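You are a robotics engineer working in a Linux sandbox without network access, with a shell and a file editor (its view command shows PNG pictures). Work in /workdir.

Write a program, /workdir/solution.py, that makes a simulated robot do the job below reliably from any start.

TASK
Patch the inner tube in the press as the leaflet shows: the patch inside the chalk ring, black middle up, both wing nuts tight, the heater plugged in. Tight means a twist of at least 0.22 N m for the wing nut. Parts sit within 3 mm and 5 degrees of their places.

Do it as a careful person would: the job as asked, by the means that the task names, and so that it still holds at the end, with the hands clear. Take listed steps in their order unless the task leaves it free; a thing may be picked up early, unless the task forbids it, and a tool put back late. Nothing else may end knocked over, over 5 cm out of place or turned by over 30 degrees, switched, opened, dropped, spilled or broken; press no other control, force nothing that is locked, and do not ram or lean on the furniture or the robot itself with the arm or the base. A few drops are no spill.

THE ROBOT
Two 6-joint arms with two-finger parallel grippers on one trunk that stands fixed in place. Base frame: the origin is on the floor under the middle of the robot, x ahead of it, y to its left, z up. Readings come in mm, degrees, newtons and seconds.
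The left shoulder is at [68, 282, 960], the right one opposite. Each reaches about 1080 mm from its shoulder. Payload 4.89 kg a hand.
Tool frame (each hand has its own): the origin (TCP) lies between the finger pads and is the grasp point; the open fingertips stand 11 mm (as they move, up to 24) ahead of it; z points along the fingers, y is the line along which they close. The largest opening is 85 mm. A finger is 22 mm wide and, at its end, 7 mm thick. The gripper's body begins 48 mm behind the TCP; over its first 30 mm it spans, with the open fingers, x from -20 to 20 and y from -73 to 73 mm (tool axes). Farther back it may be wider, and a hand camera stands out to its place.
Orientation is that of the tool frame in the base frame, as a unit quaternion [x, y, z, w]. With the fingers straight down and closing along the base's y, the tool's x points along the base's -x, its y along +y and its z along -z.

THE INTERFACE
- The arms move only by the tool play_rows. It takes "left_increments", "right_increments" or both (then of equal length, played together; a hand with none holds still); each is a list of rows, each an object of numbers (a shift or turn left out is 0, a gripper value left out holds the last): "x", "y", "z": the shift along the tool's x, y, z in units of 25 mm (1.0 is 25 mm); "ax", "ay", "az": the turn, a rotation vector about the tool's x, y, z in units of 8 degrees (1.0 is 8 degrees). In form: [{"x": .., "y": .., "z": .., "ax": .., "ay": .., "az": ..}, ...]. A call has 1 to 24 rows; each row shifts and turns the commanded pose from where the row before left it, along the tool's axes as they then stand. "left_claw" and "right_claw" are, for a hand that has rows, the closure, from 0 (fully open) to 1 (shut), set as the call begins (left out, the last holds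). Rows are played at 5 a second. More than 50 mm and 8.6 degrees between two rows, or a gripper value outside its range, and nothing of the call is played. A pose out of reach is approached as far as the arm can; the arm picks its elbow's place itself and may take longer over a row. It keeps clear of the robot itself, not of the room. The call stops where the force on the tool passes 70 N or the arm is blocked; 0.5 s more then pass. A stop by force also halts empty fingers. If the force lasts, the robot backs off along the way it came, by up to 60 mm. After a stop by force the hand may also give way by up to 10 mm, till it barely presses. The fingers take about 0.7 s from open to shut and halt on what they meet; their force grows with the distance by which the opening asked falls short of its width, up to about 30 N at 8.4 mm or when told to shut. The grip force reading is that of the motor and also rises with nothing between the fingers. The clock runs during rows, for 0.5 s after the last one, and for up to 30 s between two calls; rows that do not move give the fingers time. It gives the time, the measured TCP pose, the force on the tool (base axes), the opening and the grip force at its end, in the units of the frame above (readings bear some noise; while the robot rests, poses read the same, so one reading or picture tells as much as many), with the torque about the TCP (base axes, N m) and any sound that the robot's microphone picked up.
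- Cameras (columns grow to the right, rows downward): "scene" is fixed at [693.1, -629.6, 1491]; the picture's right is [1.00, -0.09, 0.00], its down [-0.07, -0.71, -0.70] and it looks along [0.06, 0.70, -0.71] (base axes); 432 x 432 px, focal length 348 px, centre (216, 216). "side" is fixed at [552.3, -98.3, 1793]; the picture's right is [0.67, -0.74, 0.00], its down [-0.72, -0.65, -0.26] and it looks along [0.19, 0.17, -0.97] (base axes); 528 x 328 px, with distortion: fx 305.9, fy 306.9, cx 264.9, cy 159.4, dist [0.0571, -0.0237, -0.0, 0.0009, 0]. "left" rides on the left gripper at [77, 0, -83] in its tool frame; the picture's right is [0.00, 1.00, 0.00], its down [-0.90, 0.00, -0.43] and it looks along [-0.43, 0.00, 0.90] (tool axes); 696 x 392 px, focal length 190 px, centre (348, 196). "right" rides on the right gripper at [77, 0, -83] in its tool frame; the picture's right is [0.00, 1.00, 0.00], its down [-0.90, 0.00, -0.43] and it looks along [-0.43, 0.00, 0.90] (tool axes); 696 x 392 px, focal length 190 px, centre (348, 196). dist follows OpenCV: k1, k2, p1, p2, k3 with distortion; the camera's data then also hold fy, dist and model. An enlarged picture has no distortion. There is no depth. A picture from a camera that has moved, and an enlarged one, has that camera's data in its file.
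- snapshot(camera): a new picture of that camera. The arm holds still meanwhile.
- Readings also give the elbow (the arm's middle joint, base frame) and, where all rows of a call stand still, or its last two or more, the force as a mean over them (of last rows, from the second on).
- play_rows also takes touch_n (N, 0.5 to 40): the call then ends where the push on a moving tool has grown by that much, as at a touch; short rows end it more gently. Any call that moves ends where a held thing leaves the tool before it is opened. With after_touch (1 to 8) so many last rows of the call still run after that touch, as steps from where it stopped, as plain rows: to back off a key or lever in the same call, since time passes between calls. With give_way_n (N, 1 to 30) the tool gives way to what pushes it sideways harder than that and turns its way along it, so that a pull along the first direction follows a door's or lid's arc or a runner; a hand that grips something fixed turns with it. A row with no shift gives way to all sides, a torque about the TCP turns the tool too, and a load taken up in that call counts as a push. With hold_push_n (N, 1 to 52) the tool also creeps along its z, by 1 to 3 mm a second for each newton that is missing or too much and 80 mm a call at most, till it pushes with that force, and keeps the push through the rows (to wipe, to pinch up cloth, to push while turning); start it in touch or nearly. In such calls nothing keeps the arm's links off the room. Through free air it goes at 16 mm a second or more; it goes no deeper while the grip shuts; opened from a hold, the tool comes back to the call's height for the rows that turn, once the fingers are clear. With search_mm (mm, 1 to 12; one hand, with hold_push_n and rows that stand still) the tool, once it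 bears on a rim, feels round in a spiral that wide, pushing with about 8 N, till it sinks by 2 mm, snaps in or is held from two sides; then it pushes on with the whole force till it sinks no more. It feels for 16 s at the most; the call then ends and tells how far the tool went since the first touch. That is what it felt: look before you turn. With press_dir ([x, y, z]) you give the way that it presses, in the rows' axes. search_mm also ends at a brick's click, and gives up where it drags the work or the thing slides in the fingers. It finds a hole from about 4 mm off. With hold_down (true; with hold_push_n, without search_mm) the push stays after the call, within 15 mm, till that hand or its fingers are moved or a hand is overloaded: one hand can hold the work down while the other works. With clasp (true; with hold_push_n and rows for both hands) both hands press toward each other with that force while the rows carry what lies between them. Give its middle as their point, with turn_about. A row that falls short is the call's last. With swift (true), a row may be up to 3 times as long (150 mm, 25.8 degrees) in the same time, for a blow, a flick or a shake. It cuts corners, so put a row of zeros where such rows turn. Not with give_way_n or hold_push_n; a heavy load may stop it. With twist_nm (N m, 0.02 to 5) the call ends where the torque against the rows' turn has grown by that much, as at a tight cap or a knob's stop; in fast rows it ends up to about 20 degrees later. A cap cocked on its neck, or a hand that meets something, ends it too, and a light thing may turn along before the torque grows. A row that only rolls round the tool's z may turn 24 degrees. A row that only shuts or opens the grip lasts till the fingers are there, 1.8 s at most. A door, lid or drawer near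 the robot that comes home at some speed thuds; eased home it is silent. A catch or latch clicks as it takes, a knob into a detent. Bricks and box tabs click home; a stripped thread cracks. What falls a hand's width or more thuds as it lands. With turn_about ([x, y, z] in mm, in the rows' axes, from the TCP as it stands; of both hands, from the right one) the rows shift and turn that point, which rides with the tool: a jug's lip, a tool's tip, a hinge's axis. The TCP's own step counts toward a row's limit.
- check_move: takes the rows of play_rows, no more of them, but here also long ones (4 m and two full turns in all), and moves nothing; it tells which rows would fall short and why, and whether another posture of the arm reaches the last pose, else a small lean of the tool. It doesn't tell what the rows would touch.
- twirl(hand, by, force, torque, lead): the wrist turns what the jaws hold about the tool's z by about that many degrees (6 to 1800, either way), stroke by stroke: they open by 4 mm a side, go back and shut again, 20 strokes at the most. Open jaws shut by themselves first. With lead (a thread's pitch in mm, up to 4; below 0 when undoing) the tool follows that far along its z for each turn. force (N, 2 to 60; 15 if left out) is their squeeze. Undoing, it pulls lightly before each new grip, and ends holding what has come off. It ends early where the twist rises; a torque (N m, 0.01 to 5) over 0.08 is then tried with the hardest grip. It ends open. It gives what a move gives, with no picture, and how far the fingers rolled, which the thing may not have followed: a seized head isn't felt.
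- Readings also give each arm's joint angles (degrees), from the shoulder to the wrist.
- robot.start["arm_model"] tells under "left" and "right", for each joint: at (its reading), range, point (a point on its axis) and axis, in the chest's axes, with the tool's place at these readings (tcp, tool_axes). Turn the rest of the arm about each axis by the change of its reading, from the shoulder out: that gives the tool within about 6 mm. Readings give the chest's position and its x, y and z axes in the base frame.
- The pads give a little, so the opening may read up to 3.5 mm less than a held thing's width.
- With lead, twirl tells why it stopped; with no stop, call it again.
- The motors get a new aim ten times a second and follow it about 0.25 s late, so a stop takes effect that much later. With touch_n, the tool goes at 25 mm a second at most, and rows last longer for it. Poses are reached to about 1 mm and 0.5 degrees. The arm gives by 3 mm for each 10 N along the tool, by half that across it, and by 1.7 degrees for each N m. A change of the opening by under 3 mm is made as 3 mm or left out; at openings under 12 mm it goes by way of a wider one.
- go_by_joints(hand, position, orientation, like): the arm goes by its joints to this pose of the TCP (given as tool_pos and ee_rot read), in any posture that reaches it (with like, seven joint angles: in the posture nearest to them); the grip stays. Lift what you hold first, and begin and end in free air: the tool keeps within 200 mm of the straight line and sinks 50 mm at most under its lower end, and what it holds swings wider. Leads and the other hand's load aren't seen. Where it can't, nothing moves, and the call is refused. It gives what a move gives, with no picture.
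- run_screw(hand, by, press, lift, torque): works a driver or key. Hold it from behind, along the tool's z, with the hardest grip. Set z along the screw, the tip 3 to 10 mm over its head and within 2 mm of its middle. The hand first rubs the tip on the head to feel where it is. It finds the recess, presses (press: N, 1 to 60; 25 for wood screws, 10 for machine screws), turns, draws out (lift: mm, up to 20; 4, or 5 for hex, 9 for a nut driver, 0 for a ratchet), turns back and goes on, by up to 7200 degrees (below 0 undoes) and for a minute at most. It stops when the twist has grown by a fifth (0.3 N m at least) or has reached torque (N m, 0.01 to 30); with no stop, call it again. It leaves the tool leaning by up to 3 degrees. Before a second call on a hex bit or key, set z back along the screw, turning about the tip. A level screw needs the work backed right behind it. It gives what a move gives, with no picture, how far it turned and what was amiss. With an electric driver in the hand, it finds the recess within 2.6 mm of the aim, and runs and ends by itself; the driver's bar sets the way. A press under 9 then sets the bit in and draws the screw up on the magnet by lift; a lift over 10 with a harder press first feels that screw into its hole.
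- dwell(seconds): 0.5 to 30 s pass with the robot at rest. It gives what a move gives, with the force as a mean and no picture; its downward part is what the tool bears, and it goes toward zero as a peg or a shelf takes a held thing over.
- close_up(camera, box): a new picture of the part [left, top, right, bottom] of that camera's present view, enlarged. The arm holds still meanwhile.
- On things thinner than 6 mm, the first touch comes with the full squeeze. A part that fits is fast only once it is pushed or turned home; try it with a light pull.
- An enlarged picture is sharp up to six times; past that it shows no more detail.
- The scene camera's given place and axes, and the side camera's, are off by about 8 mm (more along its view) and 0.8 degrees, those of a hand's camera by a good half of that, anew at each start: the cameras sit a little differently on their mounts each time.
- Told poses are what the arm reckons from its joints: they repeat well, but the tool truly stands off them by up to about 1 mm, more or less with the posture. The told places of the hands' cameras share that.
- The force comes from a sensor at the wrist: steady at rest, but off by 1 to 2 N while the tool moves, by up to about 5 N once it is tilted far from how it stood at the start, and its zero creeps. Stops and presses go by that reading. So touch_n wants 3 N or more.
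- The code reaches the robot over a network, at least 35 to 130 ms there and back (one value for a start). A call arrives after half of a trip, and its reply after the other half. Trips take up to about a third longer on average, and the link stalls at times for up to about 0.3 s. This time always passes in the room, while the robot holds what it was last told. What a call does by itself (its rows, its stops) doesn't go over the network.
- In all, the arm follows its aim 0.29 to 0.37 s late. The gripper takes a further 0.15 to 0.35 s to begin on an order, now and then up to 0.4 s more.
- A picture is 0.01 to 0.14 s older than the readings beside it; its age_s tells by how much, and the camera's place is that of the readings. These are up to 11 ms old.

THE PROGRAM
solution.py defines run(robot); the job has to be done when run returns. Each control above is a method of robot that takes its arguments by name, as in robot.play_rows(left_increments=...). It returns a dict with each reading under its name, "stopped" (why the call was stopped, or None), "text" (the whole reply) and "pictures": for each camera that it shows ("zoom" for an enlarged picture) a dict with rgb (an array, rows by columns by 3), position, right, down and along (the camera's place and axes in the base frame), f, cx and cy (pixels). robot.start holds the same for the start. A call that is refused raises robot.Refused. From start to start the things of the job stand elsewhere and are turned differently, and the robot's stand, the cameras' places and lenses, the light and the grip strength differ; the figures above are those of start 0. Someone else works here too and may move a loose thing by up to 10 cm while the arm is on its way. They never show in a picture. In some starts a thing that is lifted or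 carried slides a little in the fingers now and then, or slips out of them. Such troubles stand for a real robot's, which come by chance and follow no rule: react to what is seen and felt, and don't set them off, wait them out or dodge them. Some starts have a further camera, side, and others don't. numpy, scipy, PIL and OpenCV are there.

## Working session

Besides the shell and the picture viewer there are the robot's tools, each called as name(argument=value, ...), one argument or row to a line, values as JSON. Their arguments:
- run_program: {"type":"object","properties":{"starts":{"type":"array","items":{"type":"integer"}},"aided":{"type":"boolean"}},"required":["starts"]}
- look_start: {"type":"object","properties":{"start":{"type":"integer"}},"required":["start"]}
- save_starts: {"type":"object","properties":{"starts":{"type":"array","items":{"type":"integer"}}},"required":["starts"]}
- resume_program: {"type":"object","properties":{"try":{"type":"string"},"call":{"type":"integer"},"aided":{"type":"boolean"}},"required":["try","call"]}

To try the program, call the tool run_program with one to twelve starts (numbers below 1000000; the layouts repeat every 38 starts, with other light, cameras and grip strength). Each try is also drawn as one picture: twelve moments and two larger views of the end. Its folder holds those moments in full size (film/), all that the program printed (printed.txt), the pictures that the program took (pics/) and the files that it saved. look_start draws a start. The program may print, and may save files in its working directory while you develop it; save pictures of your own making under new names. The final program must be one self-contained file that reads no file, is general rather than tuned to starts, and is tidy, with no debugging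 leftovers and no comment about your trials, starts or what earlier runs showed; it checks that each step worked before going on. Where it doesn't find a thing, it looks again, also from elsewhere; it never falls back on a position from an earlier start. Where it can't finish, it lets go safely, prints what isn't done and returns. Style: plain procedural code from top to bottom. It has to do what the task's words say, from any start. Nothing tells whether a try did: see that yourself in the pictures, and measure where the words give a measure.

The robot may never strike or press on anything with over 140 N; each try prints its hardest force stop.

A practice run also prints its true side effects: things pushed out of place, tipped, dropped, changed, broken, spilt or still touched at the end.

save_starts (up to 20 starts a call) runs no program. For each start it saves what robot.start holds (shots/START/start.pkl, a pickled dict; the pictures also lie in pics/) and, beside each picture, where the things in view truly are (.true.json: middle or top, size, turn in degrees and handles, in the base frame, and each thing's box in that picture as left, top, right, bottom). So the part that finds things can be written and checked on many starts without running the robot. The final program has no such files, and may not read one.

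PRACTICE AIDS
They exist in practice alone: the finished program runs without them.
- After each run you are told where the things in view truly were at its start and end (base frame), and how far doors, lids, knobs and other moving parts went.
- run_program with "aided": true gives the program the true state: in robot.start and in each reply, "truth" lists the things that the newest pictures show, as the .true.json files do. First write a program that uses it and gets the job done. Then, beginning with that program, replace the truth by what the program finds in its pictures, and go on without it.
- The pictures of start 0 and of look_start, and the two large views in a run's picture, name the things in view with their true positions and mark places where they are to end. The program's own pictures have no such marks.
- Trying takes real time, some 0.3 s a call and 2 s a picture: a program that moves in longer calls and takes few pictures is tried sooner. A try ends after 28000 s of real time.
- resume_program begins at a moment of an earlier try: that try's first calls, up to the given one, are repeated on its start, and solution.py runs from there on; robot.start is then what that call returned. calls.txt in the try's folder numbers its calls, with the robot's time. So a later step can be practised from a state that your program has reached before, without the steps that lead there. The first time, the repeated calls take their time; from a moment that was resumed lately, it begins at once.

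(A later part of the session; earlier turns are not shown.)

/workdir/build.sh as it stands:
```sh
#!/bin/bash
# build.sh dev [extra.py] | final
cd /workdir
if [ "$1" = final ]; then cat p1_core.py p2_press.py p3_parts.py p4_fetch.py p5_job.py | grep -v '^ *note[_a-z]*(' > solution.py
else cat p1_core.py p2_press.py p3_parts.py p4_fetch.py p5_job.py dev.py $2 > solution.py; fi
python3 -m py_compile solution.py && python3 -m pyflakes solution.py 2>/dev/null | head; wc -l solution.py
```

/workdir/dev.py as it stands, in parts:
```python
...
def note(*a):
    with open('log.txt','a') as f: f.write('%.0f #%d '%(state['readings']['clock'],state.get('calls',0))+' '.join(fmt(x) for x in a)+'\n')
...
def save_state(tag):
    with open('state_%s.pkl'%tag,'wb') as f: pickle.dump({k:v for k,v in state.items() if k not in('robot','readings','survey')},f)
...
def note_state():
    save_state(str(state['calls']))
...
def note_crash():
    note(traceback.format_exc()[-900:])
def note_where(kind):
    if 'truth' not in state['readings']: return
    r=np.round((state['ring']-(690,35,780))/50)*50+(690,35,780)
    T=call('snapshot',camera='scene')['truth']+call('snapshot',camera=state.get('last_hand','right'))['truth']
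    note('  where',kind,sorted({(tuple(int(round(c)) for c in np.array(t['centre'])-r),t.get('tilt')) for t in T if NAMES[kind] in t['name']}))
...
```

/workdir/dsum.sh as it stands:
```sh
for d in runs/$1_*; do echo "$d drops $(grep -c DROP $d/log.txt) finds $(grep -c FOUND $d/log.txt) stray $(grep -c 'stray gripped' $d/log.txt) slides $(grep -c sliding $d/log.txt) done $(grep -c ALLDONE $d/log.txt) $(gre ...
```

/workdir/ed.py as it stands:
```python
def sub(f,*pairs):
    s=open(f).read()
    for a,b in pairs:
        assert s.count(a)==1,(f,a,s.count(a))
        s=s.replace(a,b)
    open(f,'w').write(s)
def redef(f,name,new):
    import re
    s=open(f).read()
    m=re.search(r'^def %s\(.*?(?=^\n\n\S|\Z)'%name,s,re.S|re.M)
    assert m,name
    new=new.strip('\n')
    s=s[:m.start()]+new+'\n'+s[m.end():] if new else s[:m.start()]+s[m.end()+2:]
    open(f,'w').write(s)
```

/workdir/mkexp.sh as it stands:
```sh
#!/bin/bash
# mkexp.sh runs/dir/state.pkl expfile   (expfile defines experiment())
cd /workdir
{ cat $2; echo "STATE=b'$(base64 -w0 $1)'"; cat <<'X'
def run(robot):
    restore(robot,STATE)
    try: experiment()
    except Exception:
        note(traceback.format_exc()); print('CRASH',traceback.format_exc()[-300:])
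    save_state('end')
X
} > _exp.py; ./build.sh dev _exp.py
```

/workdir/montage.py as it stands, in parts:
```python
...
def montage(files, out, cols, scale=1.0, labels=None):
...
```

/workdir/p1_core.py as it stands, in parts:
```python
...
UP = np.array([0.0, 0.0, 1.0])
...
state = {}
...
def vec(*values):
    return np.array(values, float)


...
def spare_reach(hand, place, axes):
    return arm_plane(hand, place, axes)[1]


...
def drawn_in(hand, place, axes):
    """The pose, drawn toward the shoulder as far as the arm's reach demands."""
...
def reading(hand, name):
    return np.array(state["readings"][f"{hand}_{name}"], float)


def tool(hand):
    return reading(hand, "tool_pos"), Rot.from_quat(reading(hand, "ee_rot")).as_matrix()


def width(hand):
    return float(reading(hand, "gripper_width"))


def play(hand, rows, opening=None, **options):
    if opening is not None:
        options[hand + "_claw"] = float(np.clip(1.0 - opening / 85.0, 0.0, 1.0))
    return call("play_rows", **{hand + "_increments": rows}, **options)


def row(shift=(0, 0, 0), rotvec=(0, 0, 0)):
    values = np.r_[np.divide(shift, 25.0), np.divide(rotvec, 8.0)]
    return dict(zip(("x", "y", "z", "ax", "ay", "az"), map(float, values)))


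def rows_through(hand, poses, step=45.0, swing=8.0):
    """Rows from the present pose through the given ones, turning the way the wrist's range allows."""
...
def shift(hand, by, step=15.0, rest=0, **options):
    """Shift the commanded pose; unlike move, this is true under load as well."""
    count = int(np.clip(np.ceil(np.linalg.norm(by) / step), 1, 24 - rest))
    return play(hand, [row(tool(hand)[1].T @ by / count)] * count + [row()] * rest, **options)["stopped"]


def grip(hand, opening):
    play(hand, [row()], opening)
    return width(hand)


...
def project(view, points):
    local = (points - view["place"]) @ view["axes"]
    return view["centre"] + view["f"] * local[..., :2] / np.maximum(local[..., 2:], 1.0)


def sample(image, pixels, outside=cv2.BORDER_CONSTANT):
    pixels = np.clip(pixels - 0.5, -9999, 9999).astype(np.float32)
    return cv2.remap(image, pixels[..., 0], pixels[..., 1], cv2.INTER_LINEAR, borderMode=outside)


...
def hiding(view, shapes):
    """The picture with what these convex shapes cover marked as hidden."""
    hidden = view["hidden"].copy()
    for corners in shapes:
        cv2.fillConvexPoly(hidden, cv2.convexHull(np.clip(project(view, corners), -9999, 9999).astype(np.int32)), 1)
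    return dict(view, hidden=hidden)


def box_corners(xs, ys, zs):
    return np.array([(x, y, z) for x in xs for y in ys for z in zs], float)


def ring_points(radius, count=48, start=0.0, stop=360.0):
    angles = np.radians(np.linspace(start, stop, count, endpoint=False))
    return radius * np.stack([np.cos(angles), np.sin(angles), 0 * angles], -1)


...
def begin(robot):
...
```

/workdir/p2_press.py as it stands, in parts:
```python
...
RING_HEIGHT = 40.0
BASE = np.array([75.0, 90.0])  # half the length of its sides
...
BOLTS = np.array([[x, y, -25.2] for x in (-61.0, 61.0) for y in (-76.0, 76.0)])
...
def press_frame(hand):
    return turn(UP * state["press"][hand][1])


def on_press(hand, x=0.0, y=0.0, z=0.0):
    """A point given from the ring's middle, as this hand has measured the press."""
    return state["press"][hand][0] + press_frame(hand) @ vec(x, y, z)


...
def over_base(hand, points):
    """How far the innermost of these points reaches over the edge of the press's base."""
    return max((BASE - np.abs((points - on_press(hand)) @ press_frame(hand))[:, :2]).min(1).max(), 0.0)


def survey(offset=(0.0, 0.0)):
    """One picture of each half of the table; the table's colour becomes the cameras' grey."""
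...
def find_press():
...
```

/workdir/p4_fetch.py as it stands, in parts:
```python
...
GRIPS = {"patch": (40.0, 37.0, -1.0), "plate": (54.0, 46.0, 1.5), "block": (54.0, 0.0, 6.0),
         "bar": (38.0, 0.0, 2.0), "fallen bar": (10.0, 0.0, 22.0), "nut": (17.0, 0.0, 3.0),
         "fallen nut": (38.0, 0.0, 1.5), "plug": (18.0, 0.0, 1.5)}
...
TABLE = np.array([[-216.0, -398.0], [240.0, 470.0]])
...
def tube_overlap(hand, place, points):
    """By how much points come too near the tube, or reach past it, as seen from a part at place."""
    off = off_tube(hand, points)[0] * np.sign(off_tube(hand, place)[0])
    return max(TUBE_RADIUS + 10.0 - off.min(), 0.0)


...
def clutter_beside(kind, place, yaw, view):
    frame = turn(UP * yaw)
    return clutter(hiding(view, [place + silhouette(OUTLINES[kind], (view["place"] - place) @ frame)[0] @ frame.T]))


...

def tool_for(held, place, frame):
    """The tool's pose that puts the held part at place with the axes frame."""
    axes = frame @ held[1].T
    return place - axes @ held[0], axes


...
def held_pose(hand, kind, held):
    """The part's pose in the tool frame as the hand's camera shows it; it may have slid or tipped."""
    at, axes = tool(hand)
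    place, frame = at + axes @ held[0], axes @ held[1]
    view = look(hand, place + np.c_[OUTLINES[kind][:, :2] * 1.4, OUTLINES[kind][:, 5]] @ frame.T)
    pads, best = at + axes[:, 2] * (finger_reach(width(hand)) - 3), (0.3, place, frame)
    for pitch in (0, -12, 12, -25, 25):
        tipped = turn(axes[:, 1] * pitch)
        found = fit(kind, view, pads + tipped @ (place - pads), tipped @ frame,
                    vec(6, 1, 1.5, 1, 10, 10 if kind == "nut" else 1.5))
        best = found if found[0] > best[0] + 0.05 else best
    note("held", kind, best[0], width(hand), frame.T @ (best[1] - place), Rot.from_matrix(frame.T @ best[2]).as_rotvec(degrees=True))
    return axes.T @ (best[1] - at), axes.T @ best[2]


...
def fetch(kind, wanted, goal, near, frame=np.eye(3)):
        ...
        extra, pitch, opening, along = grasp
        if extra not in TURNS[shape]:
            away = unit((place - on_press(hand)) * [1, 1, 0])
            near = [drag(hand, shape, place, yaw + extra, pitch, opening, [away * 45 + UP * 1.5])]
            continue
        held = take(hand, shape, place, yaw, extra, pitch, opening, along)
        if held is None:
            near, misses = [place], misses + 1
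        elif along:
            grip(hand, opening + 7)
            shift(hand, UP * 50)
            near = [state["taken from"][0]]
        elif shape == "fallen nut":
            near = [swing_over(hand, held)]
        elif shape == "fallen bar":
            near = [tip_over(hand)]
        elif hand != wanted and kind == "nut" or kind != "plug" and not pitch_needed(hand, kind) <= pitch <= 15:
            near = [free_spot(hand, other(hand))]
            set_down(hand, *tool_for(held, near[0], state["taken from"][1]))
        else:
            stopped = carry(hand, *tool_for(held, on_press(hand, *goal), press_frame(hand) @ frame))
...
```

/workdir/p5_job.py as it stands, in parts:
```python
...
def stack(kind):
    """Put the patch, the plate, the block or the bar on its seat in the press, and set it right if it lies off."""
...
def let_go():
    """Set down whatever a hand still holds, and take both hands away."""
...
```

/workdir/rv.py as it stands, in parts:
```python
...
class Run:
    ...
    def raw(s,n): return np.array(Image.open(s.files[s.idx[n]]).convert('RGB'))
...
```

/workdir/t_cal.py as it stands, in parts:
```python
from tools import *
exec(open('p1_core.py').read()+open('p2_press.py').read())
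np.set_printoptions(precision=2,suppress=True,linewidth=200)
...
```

```bash
cd /workdir && grep -n "def hiding" -A10 p1_core.py; grep -n "def box_corners" -A4 p1_core.py; python3 - <<'E'
from ed import sub
sub('p4_fetch.py',
('''def tool_for(held, place, frame):
''','''def pull_clear(hand, busy, view):
    """Slide the bar by its end over bare table till it is off the press's base; returns where it is left."""
    def in_the_way(leg):
        path = footprint + leg * np.linspace(0.2, 1, 5)[:, None, None]
        pixels = project(view, path)
        swept = np.maximum(sample(busy, pixels) - sample(base["hidden"], pixels) - 0.3, 0).sum()
        return (swept + tube_overlap(hand, place, path) ** 2 / 30 + np.linalg.norm(leg) / 30
                + over_base(hand, path[-1]) / 2 + max(over_base(hand, path) - over_base(hand, footprint), 0)
                + max(on_press(hand, TABLE[0, 0])[0] - path[..., 0].min(), 0)
                + max(3 - spare_reach(hand, at + leg, axes), 0))

    (place, frame), (at, axes) = state["taken from"], tool(hand)
    footprint = place + box_corners(np.linspace(-70, 70, 24), np.linspace(-30, 30, 11), (4,)) @ frame.T
    base = hiding(view, [on_press(hand) + box_corners(*np.outer(BASE + 3, (-1, 1)), (-RING_HEIGHT, BOLTS[0, 2]))])
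    leg = min(np.concatenate([ring_points(length, 24) for length in (25.0, 50.0, 75.0, 100.0)]), key=in_the_way)
    shift(hand, leg + UP, step=5.0, touch_n=25.0)
    note("pulled", leg, in_the_way(leg), tool(hand)[0] - at, width(hand), reading(hand, "wrist_force"))
    return place + (tool(hand)[0] - at) * [1, 1, 0]


def tool_for(held, place, frame):
'''),
('''        elif along:
            grip(hand, opening + 7)
            shift(hand, UP * 50)
            near = [state["taken from"][0]]
''','''        elif along:
            near = [pull_clear(hand, clutter_beside(shape, place, yaw, view), view)]
            grip(hand, opening + 7)
            shift(hand, UP * 50)
'''),
('''                    vec(6, 1, 1.5, 1, 10, 10 if kind == "nut" else 1.5))''',
'''                    vec(6, 1, 0.05 if kind == "patch" else 1.5, 1, 10, 10 if kind == "nut" else 1.5))'''))
E
cat > x_w.py <<'E'
def experiment():
    survey()
    stack("bar")
    note('ALLDONE')
    let_go()
E
bash mkexp.sh state_214.pkl x_w.py; sed -n 108,124p runs/087_start214/calls.txt | tr '\n' ';'
```

```text
236:def hiding(view, shapes):
237-    """The picture with what these convex shapes cover marked as hidden."""
238-    hidden = view["hidden"].copy()
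239-    for corners in shapes:
240-        cv2.fillConvexPoly(hidden, cv2.convexHull(np.clip(project(view, corners), -9999, 9999).astype(np.int32)), 1)
241-    return dict(view, hidden=hidden)
242-
243-
244-def box_corners(xs, ys, zs):
245-    return np.array([(x, y, z) for x in xs for y in ys for z in zs], float)
246-
244:def box_corners(xs, ys, zs):
245-    return np.array([(x, y, z) for x in xs for y in ys for z in zs], float)
246-
247-
248-def ring_points(radius, count=48, start=0.0, stop=360.0):
1654 solution.py
108 182.4 s play_rows;109 185.7 s play_rows;110 187.8 s play_rows;111 190.1 s play_rows;112 193.3 s play_rows;113 195.0 s play_rows;114 196.8 s play_rows;115 196.9 s close_up;116 204.2 s play_rows;117 204.3 s close_up;118 211.6 s play_rows;119 211.7 s close_up;120 219.1 s play_rows;121 220.8 s play_rows;122 220.9 s close_up;123 222.2 s play_rows;124 223.2 s play_rows;
```

resume_program(
  try="087_start214",
  call=115,
  aided=true,
)

```text
start 214: the program ran to its end; ended at 231 s after 17 calls; force stops 0; side effects: tp bar is still touched; picture: runs/097_start214/film.png
truly, at the start (base frame, mm): rubber patch middle [602.0, 184.0, 761.0], turned -115.0 degrees; round mould plate middle [691.0, -131.0, 744.0], turned 161.0 degrees; heater block middle [678.0, 373.0, 762.0], turned 164.0 degrees; clamp bar middle [633.0, -232.0, 745.0], turned -60.0 degrees; wing nut middle [571.0, 89.0, 750.0], turned -113.0 degrees; wing nut middle [539.0, -18.0, 750.0], turned -111.0 degrees; heater plug middle [862.0, -115.0, 749.0], turned 97.0 degrees; patch rest middle [602.0, 184.0, 750.0], turned -115.0 degrees; blue lead middle [629.0, 561.0, 743.0]
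truly, at the end (base frame, mm): rubber patch middle [740.0, 36.0, 781.0], turned -153.0 degrees; round mould plate middle [740.0, 35.0, 787.0], turned 149.0 degrees; heater block middle [741.0, 35.0, 813.0], turned 90.0 degrees; clamp bar middle [640.0, -2.0, 769.0], turned 69.0 degrees; wing nut middle [571.0, 89.0, 750.0], turned -113.0 degrees; wing nut middle [539.0, -18.0, 750.0], turned -111.0 degrees; heater plug middle [862.0, -115.0, 749.0], turned 97.0 degrees; patch rest middle [602.0, 184.0, 750.0], turned -115.0 degrees; punctured inner tube middle [953.0, 35.0, 760.0]; heater lead middle [944.0, -106.0, 744.0]; blue lead middle [629.0, 561.0, 743.0]; orange lead middle [629.0, 659.0, 743.0]; blue plug middle [726.0, 538.0, 746.0], turned -90.0 degrees; blue plug middle [726.0, 584.0, 746.0], turned -90.0 degrees
CRASH tion.py", line 413, in over_base
    return max((BASE - np.abs((points - on_press(hand)) @ press_frame(hand))[:, :2]).min(1).max(), 0.0)
                ~~~~~^~~~~~~~~~~~~~~~~~~~~~~~~~~~~~~~~~~~~~~~~~~~~~~~~~~~~~~~~~~~~~
ValueError: operands could not be broadcast together with shapes (2,) (5,2,3)
```

```bash
cd /workdir && grep -v "likely" runs/096_start214/log.txt | cut -c1-160 | head -60
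```

```text
grep: runs/096_start214/log.txt: No such file or directory
```

```bash
cd /workdir && python3 - <<'E'
from ed import sub
sub('p2_press.py',("press_frame(hand))[:, :2]).min(1).max()","press_frame(hand))[..., :2]).min(-1).max()"))
E
bash mkexp.sh state_214.pkl x_w.py; grep -v "likely" runs/097_start214/log.txt | cut -c1-160 | head -20; ls runs | tail -4
```

```text
1654 solution.py
215 #8 inspect right ((0.51 bar [673.1 -6.0 740.1] 161.24) (0.48 fallen bar [669.4 -19.0 740.1] 161.25))
215 #8 grasp bar ((4.79 180 0 52.00 58) (5.15 180 0 45.00 58) (6.95 180 15 52.00 58))
219 #10 hover bar 0.41 [672.6 -8.1 740.1] [-0.56 -2.07 0.00] -1.84
227 #15 reached [0.11 -0.01 -0.44] [-0.00 0.00 0.00] [-0.40 0.20 0.80]
228 #16 gripped bar 38.00 [28.7] [0.11 0.19 -0.24] [-0.60 0.40 3.3]
231 #17 Traceback (most recent call last):
  File "solution.py", line 1651, in run
    try: experiment()
         ~~~~~~~~~~^^
  File "solution.py", line 1645, in experiment
    stack("bar")
    ~~~~~^^^^^^^
  File "solution.py", line 1252, in stack
    hand, held = fetch(kind, "right", UP * (SEATS[kind] + clear), near)
                 ~~~~~^^^^^^^^^^^^^^^^^^^^^^^^^^^^^^^^^^^^^^^^^^^^^^^^^
  File "solution.py", line 1130, in fetch
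    near = [pull_clear(hand, clutter_beside(shape, place, yaw, view), view)]
            ~~~~~~~~~~^^^^^^^^^^^^^^^^^^^^^^^^^^^^^^^^^^^^^^^^^^^^^^^^^^^^^
  File "solution.py", line 982, in pull_clear
    leg = min(np.concatenate([ring_points(length, 24) for length in (25.0, 50.0, 75.0, 100.0)]), key=in_the_way)
094_start213
094_start218
095_start218
097_start214
```

resume_program(
  try="087_start214",
  call=115,
  aided=true,
)

```text
start 214: the program ran to its end; ended at 280 s after 45 calls; force stops 0; side effects: none; picture: runs/098_start214/film.png
truly, at the start (base frame, mm): rubber patch middle [602.0, 184.0, 761.0], turned -115.0 degrees; round mould plate middle [691.0, -131.0, 744.0], turned 161.0 degrees; heater block middle [678.0, 373.0, 762.0], turned 164.0 degrees; clamp bar middle [633.0, -232.0, 745.0], turned -60.0 degrees; wing nut middle [571.0, 89.0, 750.0], turned -113.0 degrees; wing nut middle [539.0, -18.0, 750.0], turned -111.0 degrees; heater plug middle [862.0, -115.0, 749.0], turned 97.0 degrees; patch rest middle [602.0, 184.0, 750.0], turned -115.0 degrees; blue lead middle [629.0, 561.0, 743.0]
truly, at the end (base frame, mm): round mould plate middle [741.0, 35.0, 787.0], turned 149.0 degrees; heater block middle [740.0, 35.0, 813.0], turned 90.0 degrees; clamp bar middle [741.0, 35.0, 822.0], turned 90.0 degrees; wing nut middle [571.0, 89.0, 750.0], turned -113.0 degrees; wing nut middle [539.0, -18.0, 750.0], turned -111.0 degrees; heater plug middle [862.0, -115.0, 749.0], turned 97.0 degrees; blue lead middle [629.0, 561.0, 743.0]; orange lead middle [629.0, 659.0, 743.0]; blue plug middle [726.0, 538.0, 746.0], turned -90.0 degrees; blue plug middle [726.0, 584.0, 746.0], turned -90.0 degrees; patch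 rest middle [602.0, 184.0, 750.0], turned -115.0 degrees
```

```bash
cd /workdir && d=$(ls -d runs/* | tail -1); echo $d; grep -v "likely" $d/log.txt | cut -c1-160 | head -60
```

```text
runs/098_start214
215 #8 inspect right ((0.51 bar [673.3 -6.0 740.1] 161.14) (0.48 fallen bar [669.6 -18.8 740.1] 161.15))
215 #8 grasp bar ((4.84 180 0 52.00 58) (5.20 180 0 45.00 58) (7.00 180 15 52.00 58))
219 #10 hover bar 0.40 [672.7 -7.7 740.1] [-0.62 -1.70 0.00] -1.69
227 #15 reached [0.51 -0.25 -0.84] [-0.00 0.00 0.00] [0.20 0.10 1.10]
229 #16 gripped bar 38.00 [29.1] [0.31 -0.05 -0.74] [-0.10 0.00 1.10]
236 #18 pulled [-37.5 -65.0 0.00] 2.61 [-38.0 -64.7 0.40] 38.00 [0.50 0.30 -2.50]
245 #22 inspect right ((0.74 bar [607.1 -68.5 740.1] 159.29) (0.43 fallen bar [610.2 -60.4 740.1] 159.14))
245 #22 grasp bar ((0.94 180 0 52.00 0) (1.26 0 0 52.00 0) (1.29 180 0 45.00 0))
249 #24 hover bar 0.79 [606.5 -68.3 740.1] [-0.59 0.20 0.00] 0.03
256 #29 reached [-0.45 -0.14 0.06] [-0.00 0.00 0.00] [-0.30 -0.70 0.80]
259 #30 gripped bar 38.00 [28.8] [-0.15 -0.04 0.46] [-0.60 -0.20 2.90]
263 #33 held bar 0.92 38.00 [0.79 -0.24 0.07] [-0.32 0.18 -0.28]
267 #38   truth bar [0.07 0.36 -0.08] yaw 90.00 tilt 179
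272 #40 stopped touch [739.9 35.0 841.8] [0.00 -0.30 -1.50]
272 #40 lowered bar [0.96 0.23 -0.13] -2.31 [0.00 -0.30 -1.50]
275 #43 placed bar (0.85 0.85) [0.84 0.38 -0.00]
275 #44   stack  plate(1,0,7) t0 block(0,0,33) t0 bar(1,0,42) t180
275 #44 ALLDONE
```

```bash
cd /workdir; cat > x_drop5.py <<'E'

import random
random.seed(os.urandom(8))
LEFT=dict(bar=3)
_fetch=fetch
def fetch(kind,*a,**k):
    state['kind']=kind
    return _fetch(kind,*a,**k)
_find=find
def find(kind,*a):
    r=_find(kind,*a)
    if kind in LEFT: note('FOUND',r[1],r[2]-state['ring']); note_where(kind)
    return r
_carry=carry
def carry(hand,place,axes):
    kind=state['kind']
    if LEFT.get(kind,0)<=0: return _carry(hand,place,axes)
    LEFT[kind]-=1
    global travel
    _travel=travel
    def fake(hand,place,axes,**o):
        here,now=tool(hand); height=state["ring"][2]+125.0
        stops=[drawn_in(hand,vec(p[0],p[1],height),a) for p,a in ((here,now),(place,axes)) if p[2]<height-1]
        rows=rows_through(hand,stops+[(place,axes)],25.0)
        k=random.randint(max(3,len(rows)-7),max(3,len(rows)-2))
        for f in range(0,k-1,24): play(hand,rows[f:min(f+24,k-1)])
        w=width(hand); play(hand,rows[k-1:k]+[row()]*5,w+10)
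        note('DROP',kind,tool(hand)[0]-state['ring']); grip(hand,GRIPS[kind][1]); note_where(kind); note_state()
        return 'left the tool'
    travel=fake
    try: return _carry(hand,place,axes)
    finally: travel=_travel

def run(robot):
    begin(robot)
    try:
        find_press()
        for step in ("patch","plate","block","bar"):
            note('STEP',step); stack(step); state["done"].append(step)
        note('ALLDONE')
    except Exception: note_crash()
    let_go()
    save_state('end')
E
./build.sh dev x_drop5.py
```

```text
1685 solution.py
```

run_program(
  starts=[208,209,210,211,212,213,215,217],
  aided=true,
)

```text
start 208: the program ran to its end; ended at 595 s after 318 calls; force stops 0; side effects: none; picture: runs/099_start208/film.png
truly, at the start (base frame, mm): rubber patch middle [785.0, -13.0, 761.0], turned -111.0 degrees; round mould plate middle [911.0, 73.0, 744.0], turned 43.0 degrees; heater block middle [808.0, 182.0, 762.0], turned -93.0 degrees; clamp bar middle [952.0, -469.0, 745.0], turned -101.0 degrees; wing nut middle [748.0, -307.0, 750.0], turned 177.0 degrees; wing nut middle [745.0, -181.0, 750.0], turned -97.0 degrees; heater plug middle [1005.0, -309.0, 749.0], turned 87.0 degrees; patch rest middle [785.0, -13.0, 750.0], turned -111.0 degrees
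truly, at the end (base frame, mm): rubber patch middle [891.0, -166.0, 781.0], turned -117.0 degrees; round mould plate middle [891.0, -164.0, 787.0], turned 11.0 degrees; heater block middle [889.0, -165.0, 813.0], turned -90.0 degrees; clamp bar middle [891.0, -165.0, 822.0], turned -90.0 degrees; wing nut middle [691.0, -322.0, 747.0], turned 89.0 degrees; wing nut middle [739.0, -184.0, 750.0], turned -149.0 degrees; heater plug middle [1005.0, -309.0, 749.0], turned 87.0 degrees; orange lead middle [779.0, 459.0, 743.0]

start 209: the program ran to its end; ended at 299 s after 179 calls; force stops 0; side effects: none; picture: runs/099_start209/film.png
truly, at the start (base frame, mm): rubber patch middle [696.0, 18.0, 761.0], turned -81.0 degrees; round mould plate middle [630.0, -128.0, 744.0], turned 136.0 degrees; heater block middle [720.0, 168.0, 762.0], turned 110.0 degrees; clamp bar middle [716.0, -457.0, 745.0], turned 84.0 degrees; wing nut middle [703.0, -344.0, 750.0], turned -30.0 degrees; wing nut middle [660.0, -285.0, 750.0], turned -54.0 degrees; heater plug middle [899.0, -240.0, 749.0], turned 96.0 degrees; patch rest middle [696.0, 18.0, 750.0], turned -81.0 degrees; blue lead middle [679.0, 361.0, 743.0]; blue plug middle [776.0, 338.0, 746.0], turned -90.0 degrees; blue plug middle [776.0, 384.0, 746.0], turned -90.0 degrees; orange lead middle [679.0, 459.0, 743.0]
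truly, at the end (base frame, mm): rubber patch middle [790.0, -165.0, 781.0], turned -101.0 degrees; round mould plate middle [791.0, -165.0, 787.0], turned 125.0 degrees; heater block middle [790.0, -165.0, 813.0], turned 90.0 degrees; clamp bar middle [790.0, -165.0, 822.0], turned 90.0 degrees; wing nut middle [671.0, -435.0, 750.0], turned -32.0 degrees; wing nut middle [624.0, -275.0, 750.0], turned -98.0 degrees; heater plug middle [899.0, -240.0, 749.0], turned 96.0 degrees; orange lead middle [679.0, 459.0, 743.0]; blue lead middle [679.0, 361.0, 743.0]; orange plug middle [776.0, 436.0, 746.0], turned -90.0 degrees; orange plug middle [776.0, 482.0, 746.0], turned -90.0 degrees

start 210: the program ran to its end; ended at 401 s after 204 calls; force stops 0; side effects: none; picture: runs/099_start210/film.png
truly, at the start (base frame, mm): rubber patch middle [587.0, 115.0, 761.0], turned -58.0 degrees; round mould plate middle [684.0, 71.0, 744.0], turned 0.0 degrees; heater block middle [660.0, 243.0, 762.0], turned -126.0 degrees; clamp bar middle [605.0, -115.0, 745.0], turned -27.0 degrees; wing nut middle [853.0, -267.0, 748.0], turned 32.0 degrees; wing nut middle [574.0, -319.0, 750.0], turned 70.0 degrees; heater plug middle [858.0, -195.0, 749.0], turned 87.0 degrees; patch rest middle [587.0, 115.0, 750.0], turned -58.0 degrees; heater lead middle [931.0, -201.0, 744.0]
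truly, at the end (base frame, mm): rubber patch middle [740.0, -65.0, 781.0], turned -102.0 degrees; round mould plate middle [740.0, -65.0, 787.0], turned 6.0 degrees; heater block middle [740.0, -65.0, 813.0], turned -91.0 degrees; clamp bar middle [697.0, -132.0, 780.0], turned 85.0 degrees; wing nut middle [853.0, -267.0, 748.0], turned 32.0 degrees; wing nut middle [574.0, -319.0, 750.0], turned 70.0 degrees; heater plug middle [858.0, -195.0, 749.0], turned 87.0 degrees; blue lead middle [629.0, 461.0, 743.0]; orange lead middle [629.0, 559.0, 743.0]; blue plug middle [726.0, 438.0, 746.0], turned -90.0 degrees; blue plug middle [726.0, 484.0, 746.0], turned -90.0 degrees; orange plug middle [726.0, 536.0, 746.0], turned -90.0 degrees; orange plug middle [726.0, 582.0, 746.0], turned -90.0 degrees

start 211: the program ran to its end; ended at 516 s after 229 calls; force stops 0; side effects: none; picture: runs/099_start211/film.png
truly, at the start (base frame, mm): rubber patch middle [685.0, 132.0, 761.0], turned -73.0 degrees; round mould plate middle [735.0, 271.0, 744.0], turned -43.0 degrees; heater block middle [656.0, 404.0, 762.0], turned 24.0 degrees; clamp bar middle [793.0, -265.0, 745.0], turned 85.0 degrees; wing nut middle [707.0, -3.0, 750.0], turned -170.0 degrees; wing nut middle [691.0, -149.0, 750.0], turned -92.0 degrees; heater plug middle [999.0, -81.0, 749.0], turned 86.0 degrees; blue lead middle [729.0, 561.0, 743.0]; blue plug middle [826.0, 538.0, 746.0], turned -90.0 degrees; orange lead middle [729.0, 659.0, 743.0]; blue plug middle [826.0, 584.0, 746.0], turned -90.0 degrees; orange plug middle [826.0, 636.0, 746.0], turned -90.0 degrees; orange plug middle [826.0, 682.0, 746.0], turned -90.0 degrees
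truly, at the end (base frame, mm): rubber patch middle [841.0, 35.0, 781.0], turned -111.0 degrees; round mould plate middle [841.0, 35.0, 787.0], turned -38.0 degrees; heater block middle [841.0, 35.0, 813.0], turned 90.0 degrees; clamp bar middle [835.0, -45.0, 787.0], turned 112.0 degrees; wing nut middle [707.0, -3.0, 750.0], turned -170.0 degrees; wing nut middle [691.0, -149.0, 750.0], turned -92.0 degrees; heater plug middle [999.0, -81.0, 749.0], turned 86.0 degrees; blue lead middle [729.0, 561.0, 743.0]

start 212: the program ran to its end; ended at 519 s after 287 calls; force stops 0; side effects: tp nut0 on the floor; picture: runs/099_start212/film.png
truly, at the start (base frame, mm): rubber patch middle [529.0, -54.0, 761.0], turned -111.0 degrees; round mould plate middle [658.0, 186.0, 744.0], turned -154.0 degrees; heater block middle [626.0, 61.0, 762.0], turned -178.0 degrees; clamp bar middle [589.0, -402.0, 745.0], turned -98.0 degrees; wing nut middle [568.0, -203.0, 750.0], turned 9.0 degrees; wing nut middle [562.0, -156.0, 750.0], turned 92.0 degrees; heater plug middle [836.0, -228.0, 749.0], turned 80.0 degrees; patch rest middle [529.0, -54.0, 750.0], turned -111.0 degrees; blue plug middle [676.0, 388.0, 746.0], turned -90.0 degrees; blue lead middle [579.0, 411.0, 743.0]
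truly, at the end (base frame, mm): rubber patch middle [691.0, -115.0, 781.0], turned -131.0 degrees; round mould plate middle [690.0, -114.0, 787.0], turned 168.0 degrees; heater block middle [691.0, -115.0, 813.0], turned 90.0 degrees; clamp bar middle [765.0, -199.0, 771.0], turned 88.0 degrees; wing nut middle [592.0, 378.0, 10.0], turned -60.0 degrees; wing nut middle [552.0, -151.0, 750.0], turned 63.0 degrees; heater plug middle [837.0, -228.0, 749.0], turned 82.0 degrees; blue lead middle [579.0, 411.0, 743.0]; orange lead middle [579.0, 509.0, 743.0]; blue plug middle [676.0, 434.0, 746.0], turned -90.0 degrees; orange plug middle [676.0, 486.0, 746.0], turned -90.0 degrees; blue plug middle [676.0, 388.0, 746.0], turned -90.0 degrees; orange plug middle [676.0, 532.0, 746.0], turned -90.0 degrees; purple plug middle [676.0, 584.0, 746.0], turned -90.0 degrees

start 213: the program ran to its end; ended at 917 s after 511 calls; force stops 0; side effects: none; picture: runs/099_start213/film.png
truly, at the start (base frame, mm): rubber patch middle [663.0, 135.0, 761.0], turned -94.0 degrees; round mould plate middle [629.0, 0.0, 744.0], turned -140.0 degrees; heater block middle [701.0, 261.0, 762.0], turned 169.0 degrees; clamp bar middle [784.0, -217.0, 745.0], turned 164.0 degrees; wing nut middle [621.0, -141.0, 750.0], turned 29.0 degrees; wing nut middle [651.0, -75.0, 750.0], turned -19.0 degrees; heater plug middle [945.0, -96.0, 749.0], turned 81.0 degrees; patch rest middle [663.0, 135.0, 750.0], turned -94.0 degrees; blue plug middle [776.0, 488.0, 746.0], turned -90.0 degrees; blue lead middle [679.0, 511.0, 743.0]; blue plug middle [776.0, 534.0, 746.0], turned -90.0 degrees; orange plug middle [776.0, 586.0, 746.0], turned -90.0 degrees
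truly, at the end (base frame, mm): rubber patch middle [790.0, -16.0, 781.0], turned -33.0 degrees; round mould plate middle [790.0, -15.0, 787.0], turned -167.0 degrees; heater block middle [745.0, 170.0, 762.0], turned 165.0 degrees; clamp bar middle [823.0, -274.0, 745.0], turned 90.0 degrees; wing nut middle [621.0, -141.0, 750.0], turned 29.0 degrees; wing nut middle [651.0, -75.0, 750.0], turned -19.0 degrees; heater plug middle [945.0, -96.0, 749.0], turned 81.0 degrees; blue lead middle [679.0, 511.0, 743.0]; orange lead middle [679.0, 609.0, 743.0]; blue plug middle [776.0, 488.0, 746.0], turned -90.0 degrees

start 215: the program ran to its end; ended at 327 s after 204 calls; force stops 0; side effects: none; picture: runs/099_start215/film.png
truly, at the start (base frame, mm): rubber patch middle [565.0, 199.0, 761.0], turned -87.0 degrees; round mould plate middle [693.0, 258.0, 744.0], turned 62.0 degrees; heater block middle [667.0, 432.0, 762.0], turned -91.0 degrees; clamp bar middle [606.0, -113.0, 745.0], turned -7.0 degrees; wing nut middle [625.0, 41.0, 750.0], turned -90.0 degrees; wing nut middle [612.0, -273.0, 750.0], turned -16.0 degrees; heater plug middle [862.0, -117.0, 749.0], turned 93.0 degrees; blue plug middle [726.0, 538.0, 746.0], turned -90.0 degrees; blue lead middle [629.0, 561.0, 743.0]; blue plug middle [726.0, 584.0, 746.0], turned -90.0 degrees; orange plug middle [726.0, 636.0, 746.0], turned -90.0 degrees; patch rest middle [565.0, 199.0, 750.0], turned -87.0 degrees; orange lead middle [629.0, 659.0, 743.0]; orange plug middle [726.0, 682.0, 746.0], turned -90.0 degrees
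truly, at the end (base frame, mm): rubber patch middle [740.0, 35.0, 781.0], turned -126.0 degrees; round mould plate middle [741.0, 34.0, 787.0], turned 66.0 degrees; heater block middle [741.0, 35.0, 813.0], turned -89.0 degrees; clamp bar middle [740.0, 35.0, 822.0], turned 90.0 degrees; wing nut middle [625.0, 41.0, 750.0], turned -90.0 degrees; wing nut middle [612.0, -273.0, 750.0], turned -16.0 degrees; heater plug middle [862.0, -117.0, 749.0], turned 93.0 degrees; blue lead middle [629.0, 561.0, 743.0]; orange lead middle [629.0, 659.0, 743.0]; patch rest middle [565.0, 199.0, 750.0], turned -87.0 degrees; blue plug middle [726.0, 538.0, 746.0], turned -90.0 degrees; blue plug middle [726.0, 584.0, 746.0], turned -90.0 degrees

start 217: the program ran to its end; ended at 390 s after 246 calls; force stops 0; side effects: none; picture: runs/099_start217/film.png
truly, at the start (base frame, mm): rubber patch middle [655.0, 101.0, 761.0], turned -65.0 degrees; round mould plate middle [613.0, -55.0, 744.0], turned -23.0 degrees; heater block middle [624.0, 322.0, 762.0], turned 37.0 degrees; clamp bar middle [685.0, -374.0, 745.0], turned -89.0 degrees; wing nut middle [612.0, -201.0, 750.0], turned -34.0 degrees; wing nut middle [669.0, -274.0, 750.0], turned 71.0 degrees; heater plug middle [885.0, -194.0, 749.0], turned 91.0 degrees; patch rest middle [655.0, 101.0, 750.0], turned -65.0 degrees; blue lead middle [629.0, 461.0, 743.0]
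truly, at the end (base frame, mm): rubber patch middle [741.0, -65.0, 781.0], turned -101.0 degrees; round mould plate middle [741.0, -65.0, 787.0], turned -47.0 degrees; heater block middle [741.0, -65.0, 813.0], turned 90.0 degrees; clamp bar middle [739.0, -65.0, 822.0], turned 90.0 degrees; wing nut middle [618.0, -209.0, 750.0], turned -150.0 degrees; wing nut middle [610.0, -313.0, 748.0], turned -115.0 degrees; heater plug middle [885.0, -194.0, 749.0], turned 91.0 degrees; blue lead middle [629.0, 461.0, 743.0]; orange lead middle [629.0, 559.0, 743.0]; blue plug middle [726.0, 438.0, 746.0], turned -90.0 degrees; blue plug middle [726.0, 484.0, 746.0], turned -90.0 degrees; orange plug middle [726.0, 536.0, 746.0], turned -90.0 degrees
```

```bash
cd /workdir && cp final_v9.py solution.py; r=$(ls runs | tail -1 | cut -c1-3); bash dsum.sh $r; for d in runs/${r}_*; do echo $d; grep "DROP\|where bar\|pulled\|placed patch" $d/log.txt | cut -c1-100 | uniq -f2 | head -16; done
```

```text
runs/099_start208 drops 3 finds 6 stray 1 slides 0 done 1 
runs/099_start209 drops 2 finds 4 stray 0 slides 0 done 1 
runs/099_start210 drops 1 finds 1 stray 0 slides 0 done 0 <run_path>.Trouble: the bar was not found
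runs/099_start211 drops 1 finds 1 stray 0 slides 0 done 0 <run_path>.Trouble: the bar was not found
runs/099_start212 drops 3 finds 6 stray 0 slides 0 done 0 <run_path>.Trouble: the bar was not found
runs/099_start213 drops 0 finds 0 stray 0 slides 0 done 0 <run_path>.Trouble: the block could not be picked up
runs/099_start215 drops 2 finds 5 stray 0 slides 0 done 1 
runs/099_start217 drops 3 finds 6 stray 0 slides 0 done 1 
runs/099_start208
85 #46 placed patch (0.00 0.07) [0.00 0.00 0.00]
152 #83 placed patch (1.00 1.00) [1.06 -0.55 -0.00]
324 #173   where bar (((62 -304 -35) 0))
342 #183 pulled [-6.5 -24.1 0.00] 0.86 [-6.7 -24.1 1.20] 38.10 [0.10 -0.90 -0.60]
352 #189   where bar (((31 -340 -35) 0))
372 #199 DROP bar [0.23 1.44 125.2]
373 #202   where bar (((-76 -58 -9) 22))
455 #238 pulled [-43.3 -25.0 0.00] 5.35 [-43.7 -25.4 1.00] 38.10 [0.00 -1.30 -1.00]
465 #244   where bar (((-139 -89 -29) 5))
481 #252 DROP bar [-58.5 -35.0 124.2]
483 #255   where bar (((-109 -144 -35) 0))
516 #275 DROP bar [-13.6 -15.8 125.6]
518 #278   where bar (((-99 -197 -35) 0))
runs/099_start209
89 #53 placed patch (1.00 1.00) [0.25 0.26 -0.00]
164 #103   where bar (((-74 -292 -35) 0))
184 #114 DROP bar [-17.6 -70.8 125.1]
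185 #117   where bar (((-50 -145 -12) 20))
233 #139 pulled [-25.9 -96.6 0.00] 36.59 [-25.3 -96.1 0.30] 38.00 [0.70 -0.10 0.10]
242 #145   where bar (((-121 -239 -35) 0))
261 #154 pulled [19.4 72.4 0.00] 3.24 [19.9 73.7 0.70] 38.00 [0.20 -0.30 -1.10]
270 #160   where bar (((-101 -166 -35) 0))
290 #171 DROP bar [-1.71 -1.38 124.3]
291 #174   where bar (((0 0 42) 0))
runs/099_start210
92 #55 placed patch (1.00 1.00) [-0.52 0.44 -0.00]
167 #105   where bar (((-135 -50 -35) 0))
188 #116 DROP bar [-17.0 -7.2 125.1]
190 #119   where bar (((-43 -67 0) 149))
runs/099_start211
89 #53 placed patch (1.00 1.00) [0.20 -0.67 -0.00]
174 #107   where bar (((-47 -300 -35) 0))
194 #118 DROP bar [-12.4 -72.3 125.7]
195 #121   where bar (((-5 -80 7) 1))
runs/099_start212
83 #53 placed patch (1.00 1.00) [0.39 -0.23 -0.00]
157 #102   where bar (((-101 -287 -35) 0))
177 #113 DROP bar [-24.4 -70.4 125.3]
179 #116   where bar (((-81 -98 -28) 158))
221 #135 pulled [-50.0 -86.6 0.00] 28.94 [-44.2 -75.2 4.6] 10.10 [1.90 0.10 -1.00]
231 #141   where bar (((-132 -171 -21) 90))
256 #156   where bar (((-145 -184 -35) 0))
273 #164 DROP bar [-75.4 -95.2 125.7]
274 #167   where bar (((-89 -107 -35) 0))
305 #186 pulled [-21.7 -12.5 0.00] 1.40 [-21.2 -12.0 1.10] 37.80 [0.80 0.40 -1.30]
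316 #192   where bar (((-109 -118 -35) 0))
334 #202 DROP bar [-15.7 -17.0 124.7]
336 #205   where bar (((75 -84 -9) 157))
runs/099_start213
82 #47 placed patch (0.00 0.00) [0.00 0.00 0.00]
128 #76 placed patch (1.00 1.00) [-0.33 -0.46 -0.00]
runs/099_start215
88 #54 placed patch (1.00 1.00) [-0.14 -0.28 -0.00]
166 #106   where bar (((-134 -148 -35) 0))
187 #117 DROP bar [-32.0 -34.4 124.7]
189 #120   where bar (((-92 -107 -35) 180))
216 #136 pulled [-50.0 0.00 0.00] 1.77 [-50.3 0.30 0.50] 37.80 [0.90 -0.10 -0.90]
227 #142   where bar ()
273 #170 DROP bar [-41.5 -29.2 124.4]
275 #173   where bar (((-111 -129 -35) 0))
runs/099_start217
82 #52 placed patch (1.00 1.00) [0.12 0.09 -0.00]
157 #103   where bar (((-55 -309 -35) 0))
175 #114 DROP bar [-22.3 -119.1 125.7]
177 #117   where bar (((-82 -240 -29) 161))
222 #139 pulled [25.0 43.3 0.00] 6.39 [25.1 42.3 0.00] 38.70 [-0.70 0.00 -0.10]
233 #145   where bar (((-56 -198 -29) 162))
250 #154 pulled [6.5 24.1 0.00] 12.16 [6.8 24.5 0.50] 39.30 [-0.30 -0.20 -0.80]
261 #160   where bar (((-51 -174 -35) 180))
285 #174 DROP bar [-5.6 -17.0 124.8]
286 #177   where bar (((-78 -214 -35) 180))
328 #199 DROP bar [-42.6 -113.5 125.2]
329 #202   where bar (((-57 -127 -26) 172))
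```

```bash
cd /workdir; grep -v "likely" runs/099_start213/log.txt | awk '/STEP block/{p=1} p' | cut -c1-170 | head -50; python3 - <<'E'
from rv import *
R=Run('099_213'); ns=[m['n'] for m in R.meta]; ns=[n for n in ns if n>100][:12]
montage([R.raw(n) for n in ns],'m1.png',4,0.5,ns)
E
```

```text
158 #100 STEP block
166 #103 inspect left ((0.77 block [701.4 260.6 740.0] 79.51) (0.20 block [740.6 229.5 740.0] 24.35))
166 #103 grasp block ((0.63 0 0 68.00 0) (0.68 180 0 68.00 0) (0.99 0 0 61.00 0))
171 #105 hover block 0.86 [701.3 260.4 740.0] [-0.06 -0.23 -0.00] 0.07
178 #110 reached [-0.31 0.32 0.17] [-0.00 0.00 0.00] [0.20 -0.50 1.10]
180 #111 gripped block 54.00 [34.8] [-0.31 0.22 0.17] [1.00 -0.70 0.90]
182 #112 stopped stopped in row 7 (left hand): the held thing left the tool; the commanded pose is now the  [723.4 191.9 821.4] [0.20 -0.90 0.60]
190 #116 placed block (0.00 0.00) [0.00 0.00 0.00]
190 #117   stack  patch(0,-1,1) t0 plate(0,0,7) t0
202 #120 inspect right ((0.83 block [696.7 265.4 739.9] 88.64) (0.19 block [745.6 193.0 739.9] 160.37))
209 #123 inspect left ((0.77 block [696.9 265.2 740.0] 88.55) (0.20 block [740.6 285.8 740.0] 141.45))
209 #123 grasp block ((0.66 180 0 68.00 0) (0.66 0 0 68.00 0) (1.01 180 0 61.00 0))
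214 #125 hover block 0.86 [697.1 265.6 740.0] [0.20 0.31 -0.00] 0.05
222 #130 reached [0.26 0.14 0.17] [-0.00 0.00 0.00] [-0.40 -0.20 0.40]
224 #131 gripped block 54.00 [34.6] [0.06 0.14 0.17] [-0.80 -0.60 1.60]
226 #132 stopped stopped in row 9 (left hand): the held thing left the tool; the commanded pose is now the  [737.9 146.1 821.4] [-0.60 -0.50 0.90]
233 #134 stopped touch [697.0 265.9 763.9] [-0.20 -0.50 1.70]
242 #138 inspect left ((0.58 block [745.2 169.9 740.0] 75.07) (0.25 block [790.2 178.3 740.0] 125.11))
250 #141 inspect right ((0.83 block [744.8 169.8 739.9] 75.18) (0.30 block [780.3 138.8 739.9] 23.45))
250 #141 grasp block ((6.26 0 0 61.00 0) (6.58 180 0 61.00 0) (7.06 0 0 68.00 0))
254 #143 hover block 0.82 [744.7 169.2 739.9] [-0.04 -0.63 -0.00] 0.01
263 #148 reached [-0.51 1.12 22.8] [-18.8 5.2 0.00] [-2.20 1.00 1.60]
263 #148 gripped block 61.20 [0.00] [-0.51 1.12 22.8] [-2.20 1.00 1.60]
271 #152 inspect right ((0.84 block [745.0 169.6 739.9] 75.21) (0.29 block [780.3 138.6 739.9] 23.51))
271 #152 grasp block ((9.85 0 0 61.00 0) (10.16 180 0 61.00 0) (10.40 0 0 68.00 0))
275 #154 hover block 0.82 [744.7 169.1 739.9] [-0.30 -0.45 -0.00] -0.02
286 #161 reached [1.13 -0.40 23.2] [-18.8 5.2 0.00] [-1.70 0.50 1.70]
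286 #161 gripped block 61.60 [0.00] [1.13 -0.40 23.2] [-1.70 0.50 1.70]
294 #165 inspect right ((0.83 block [744.7 169.9 739.9] 75.24) (0.28 block [780.3 138.5 739.9] 22.98))
294 #165 grasp block ((14.44 0 0 61.00 0) (14.75 180 0 61.00 0) (14.96 0 0 68.00 0))
298 #167 hover block 0.82 [744.7 169.2 739.9] [-0.02 -0.72 -0.00] -0.00
309 #174 reached [0.60 0.40 22.4] [-18.8 5.2 0.00] [-2.20 0.60 1.50]
309 #174 gripped block 61.60 [0.00] [0.60 0.40 22.4] [-2.20 0.60 1.50]
317 #178 inspect right ((0.83 block [744.8 169.7 739.9] 75.19) (0.29 block [780.1 138.8 739.9] 23.57))
317 #178 grasp block ((18.38 0 0 61.00 0) (18.70 180 0 61.00 0) (18.92 0 0 68.00 0))
321 #180 hover block 0.83 [744.8 169.5 739.9] [0.06 -0.17 0.00] -0.00
332 #187 reached [-0.43 0.59 22.1] [-18.8 5.3 0.00] [-2.80 0.70 1.20]
332 #187 gripped block 61.60 [0.10] [-0.43 0.59 22.1] [-2.80 0.70 1.20]
339 #191 inspect right ((0.85 block [744.8 169.8 739.9] 75.19) (0.30 block [780.1 138.8 739.9] 23.52))
339 #191 grasp block ((22.28 0 0 61.00 0) (22.59 180 0 61.00 0) (23.17 0 0 68.00 0))
344 #193 hover block 0.82 [744.6 169.0 739.9] [-0.27 -0.77 -0.00] -0.01
355 #200 reached [-1.47 1.50 22.3] [-18.7 5.2 0.00] [-2.00 0.00 0.70]
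355 #200 gripped block 61.20 [0.00] [-1.47 1.50 22.3] [-2.00 0.00 0.70]
362 #204 inspect right ((0.84 block [745.0 169.9 739.9] 75.18) (0.28 block [780.2 139.0 739.9] 23.71))
362 #204 grasp block ((25.90 0 0 61.00 0) (26.21 180 0 61.00 0) (26.50 0 0 68.00 0))
367 #206 hover block 0.83 [744.6 169.4 739.9] [-0.38 -0.45 -0.00] 0.04
377 #213 reached [-0.39 -0.13 22.0] [-18.6 5.2 0.00] [-2.30 1.00 1.30]
377 #213 gripped block 61.60 [0.20] [-0.39 -0.13 22.0] [-2.30 1.00 1.30]
385 #217 inspect right ((0.86 block [744.7 169.7 739.9] 75.13) (0.29 block [780.1 138.7 739.9] 23.32))
385 #217 grasp block ((30.66 0 0 68.00 0) (30.97 180 0 68.00 0) (30.98 0 0 61.00 0))
```

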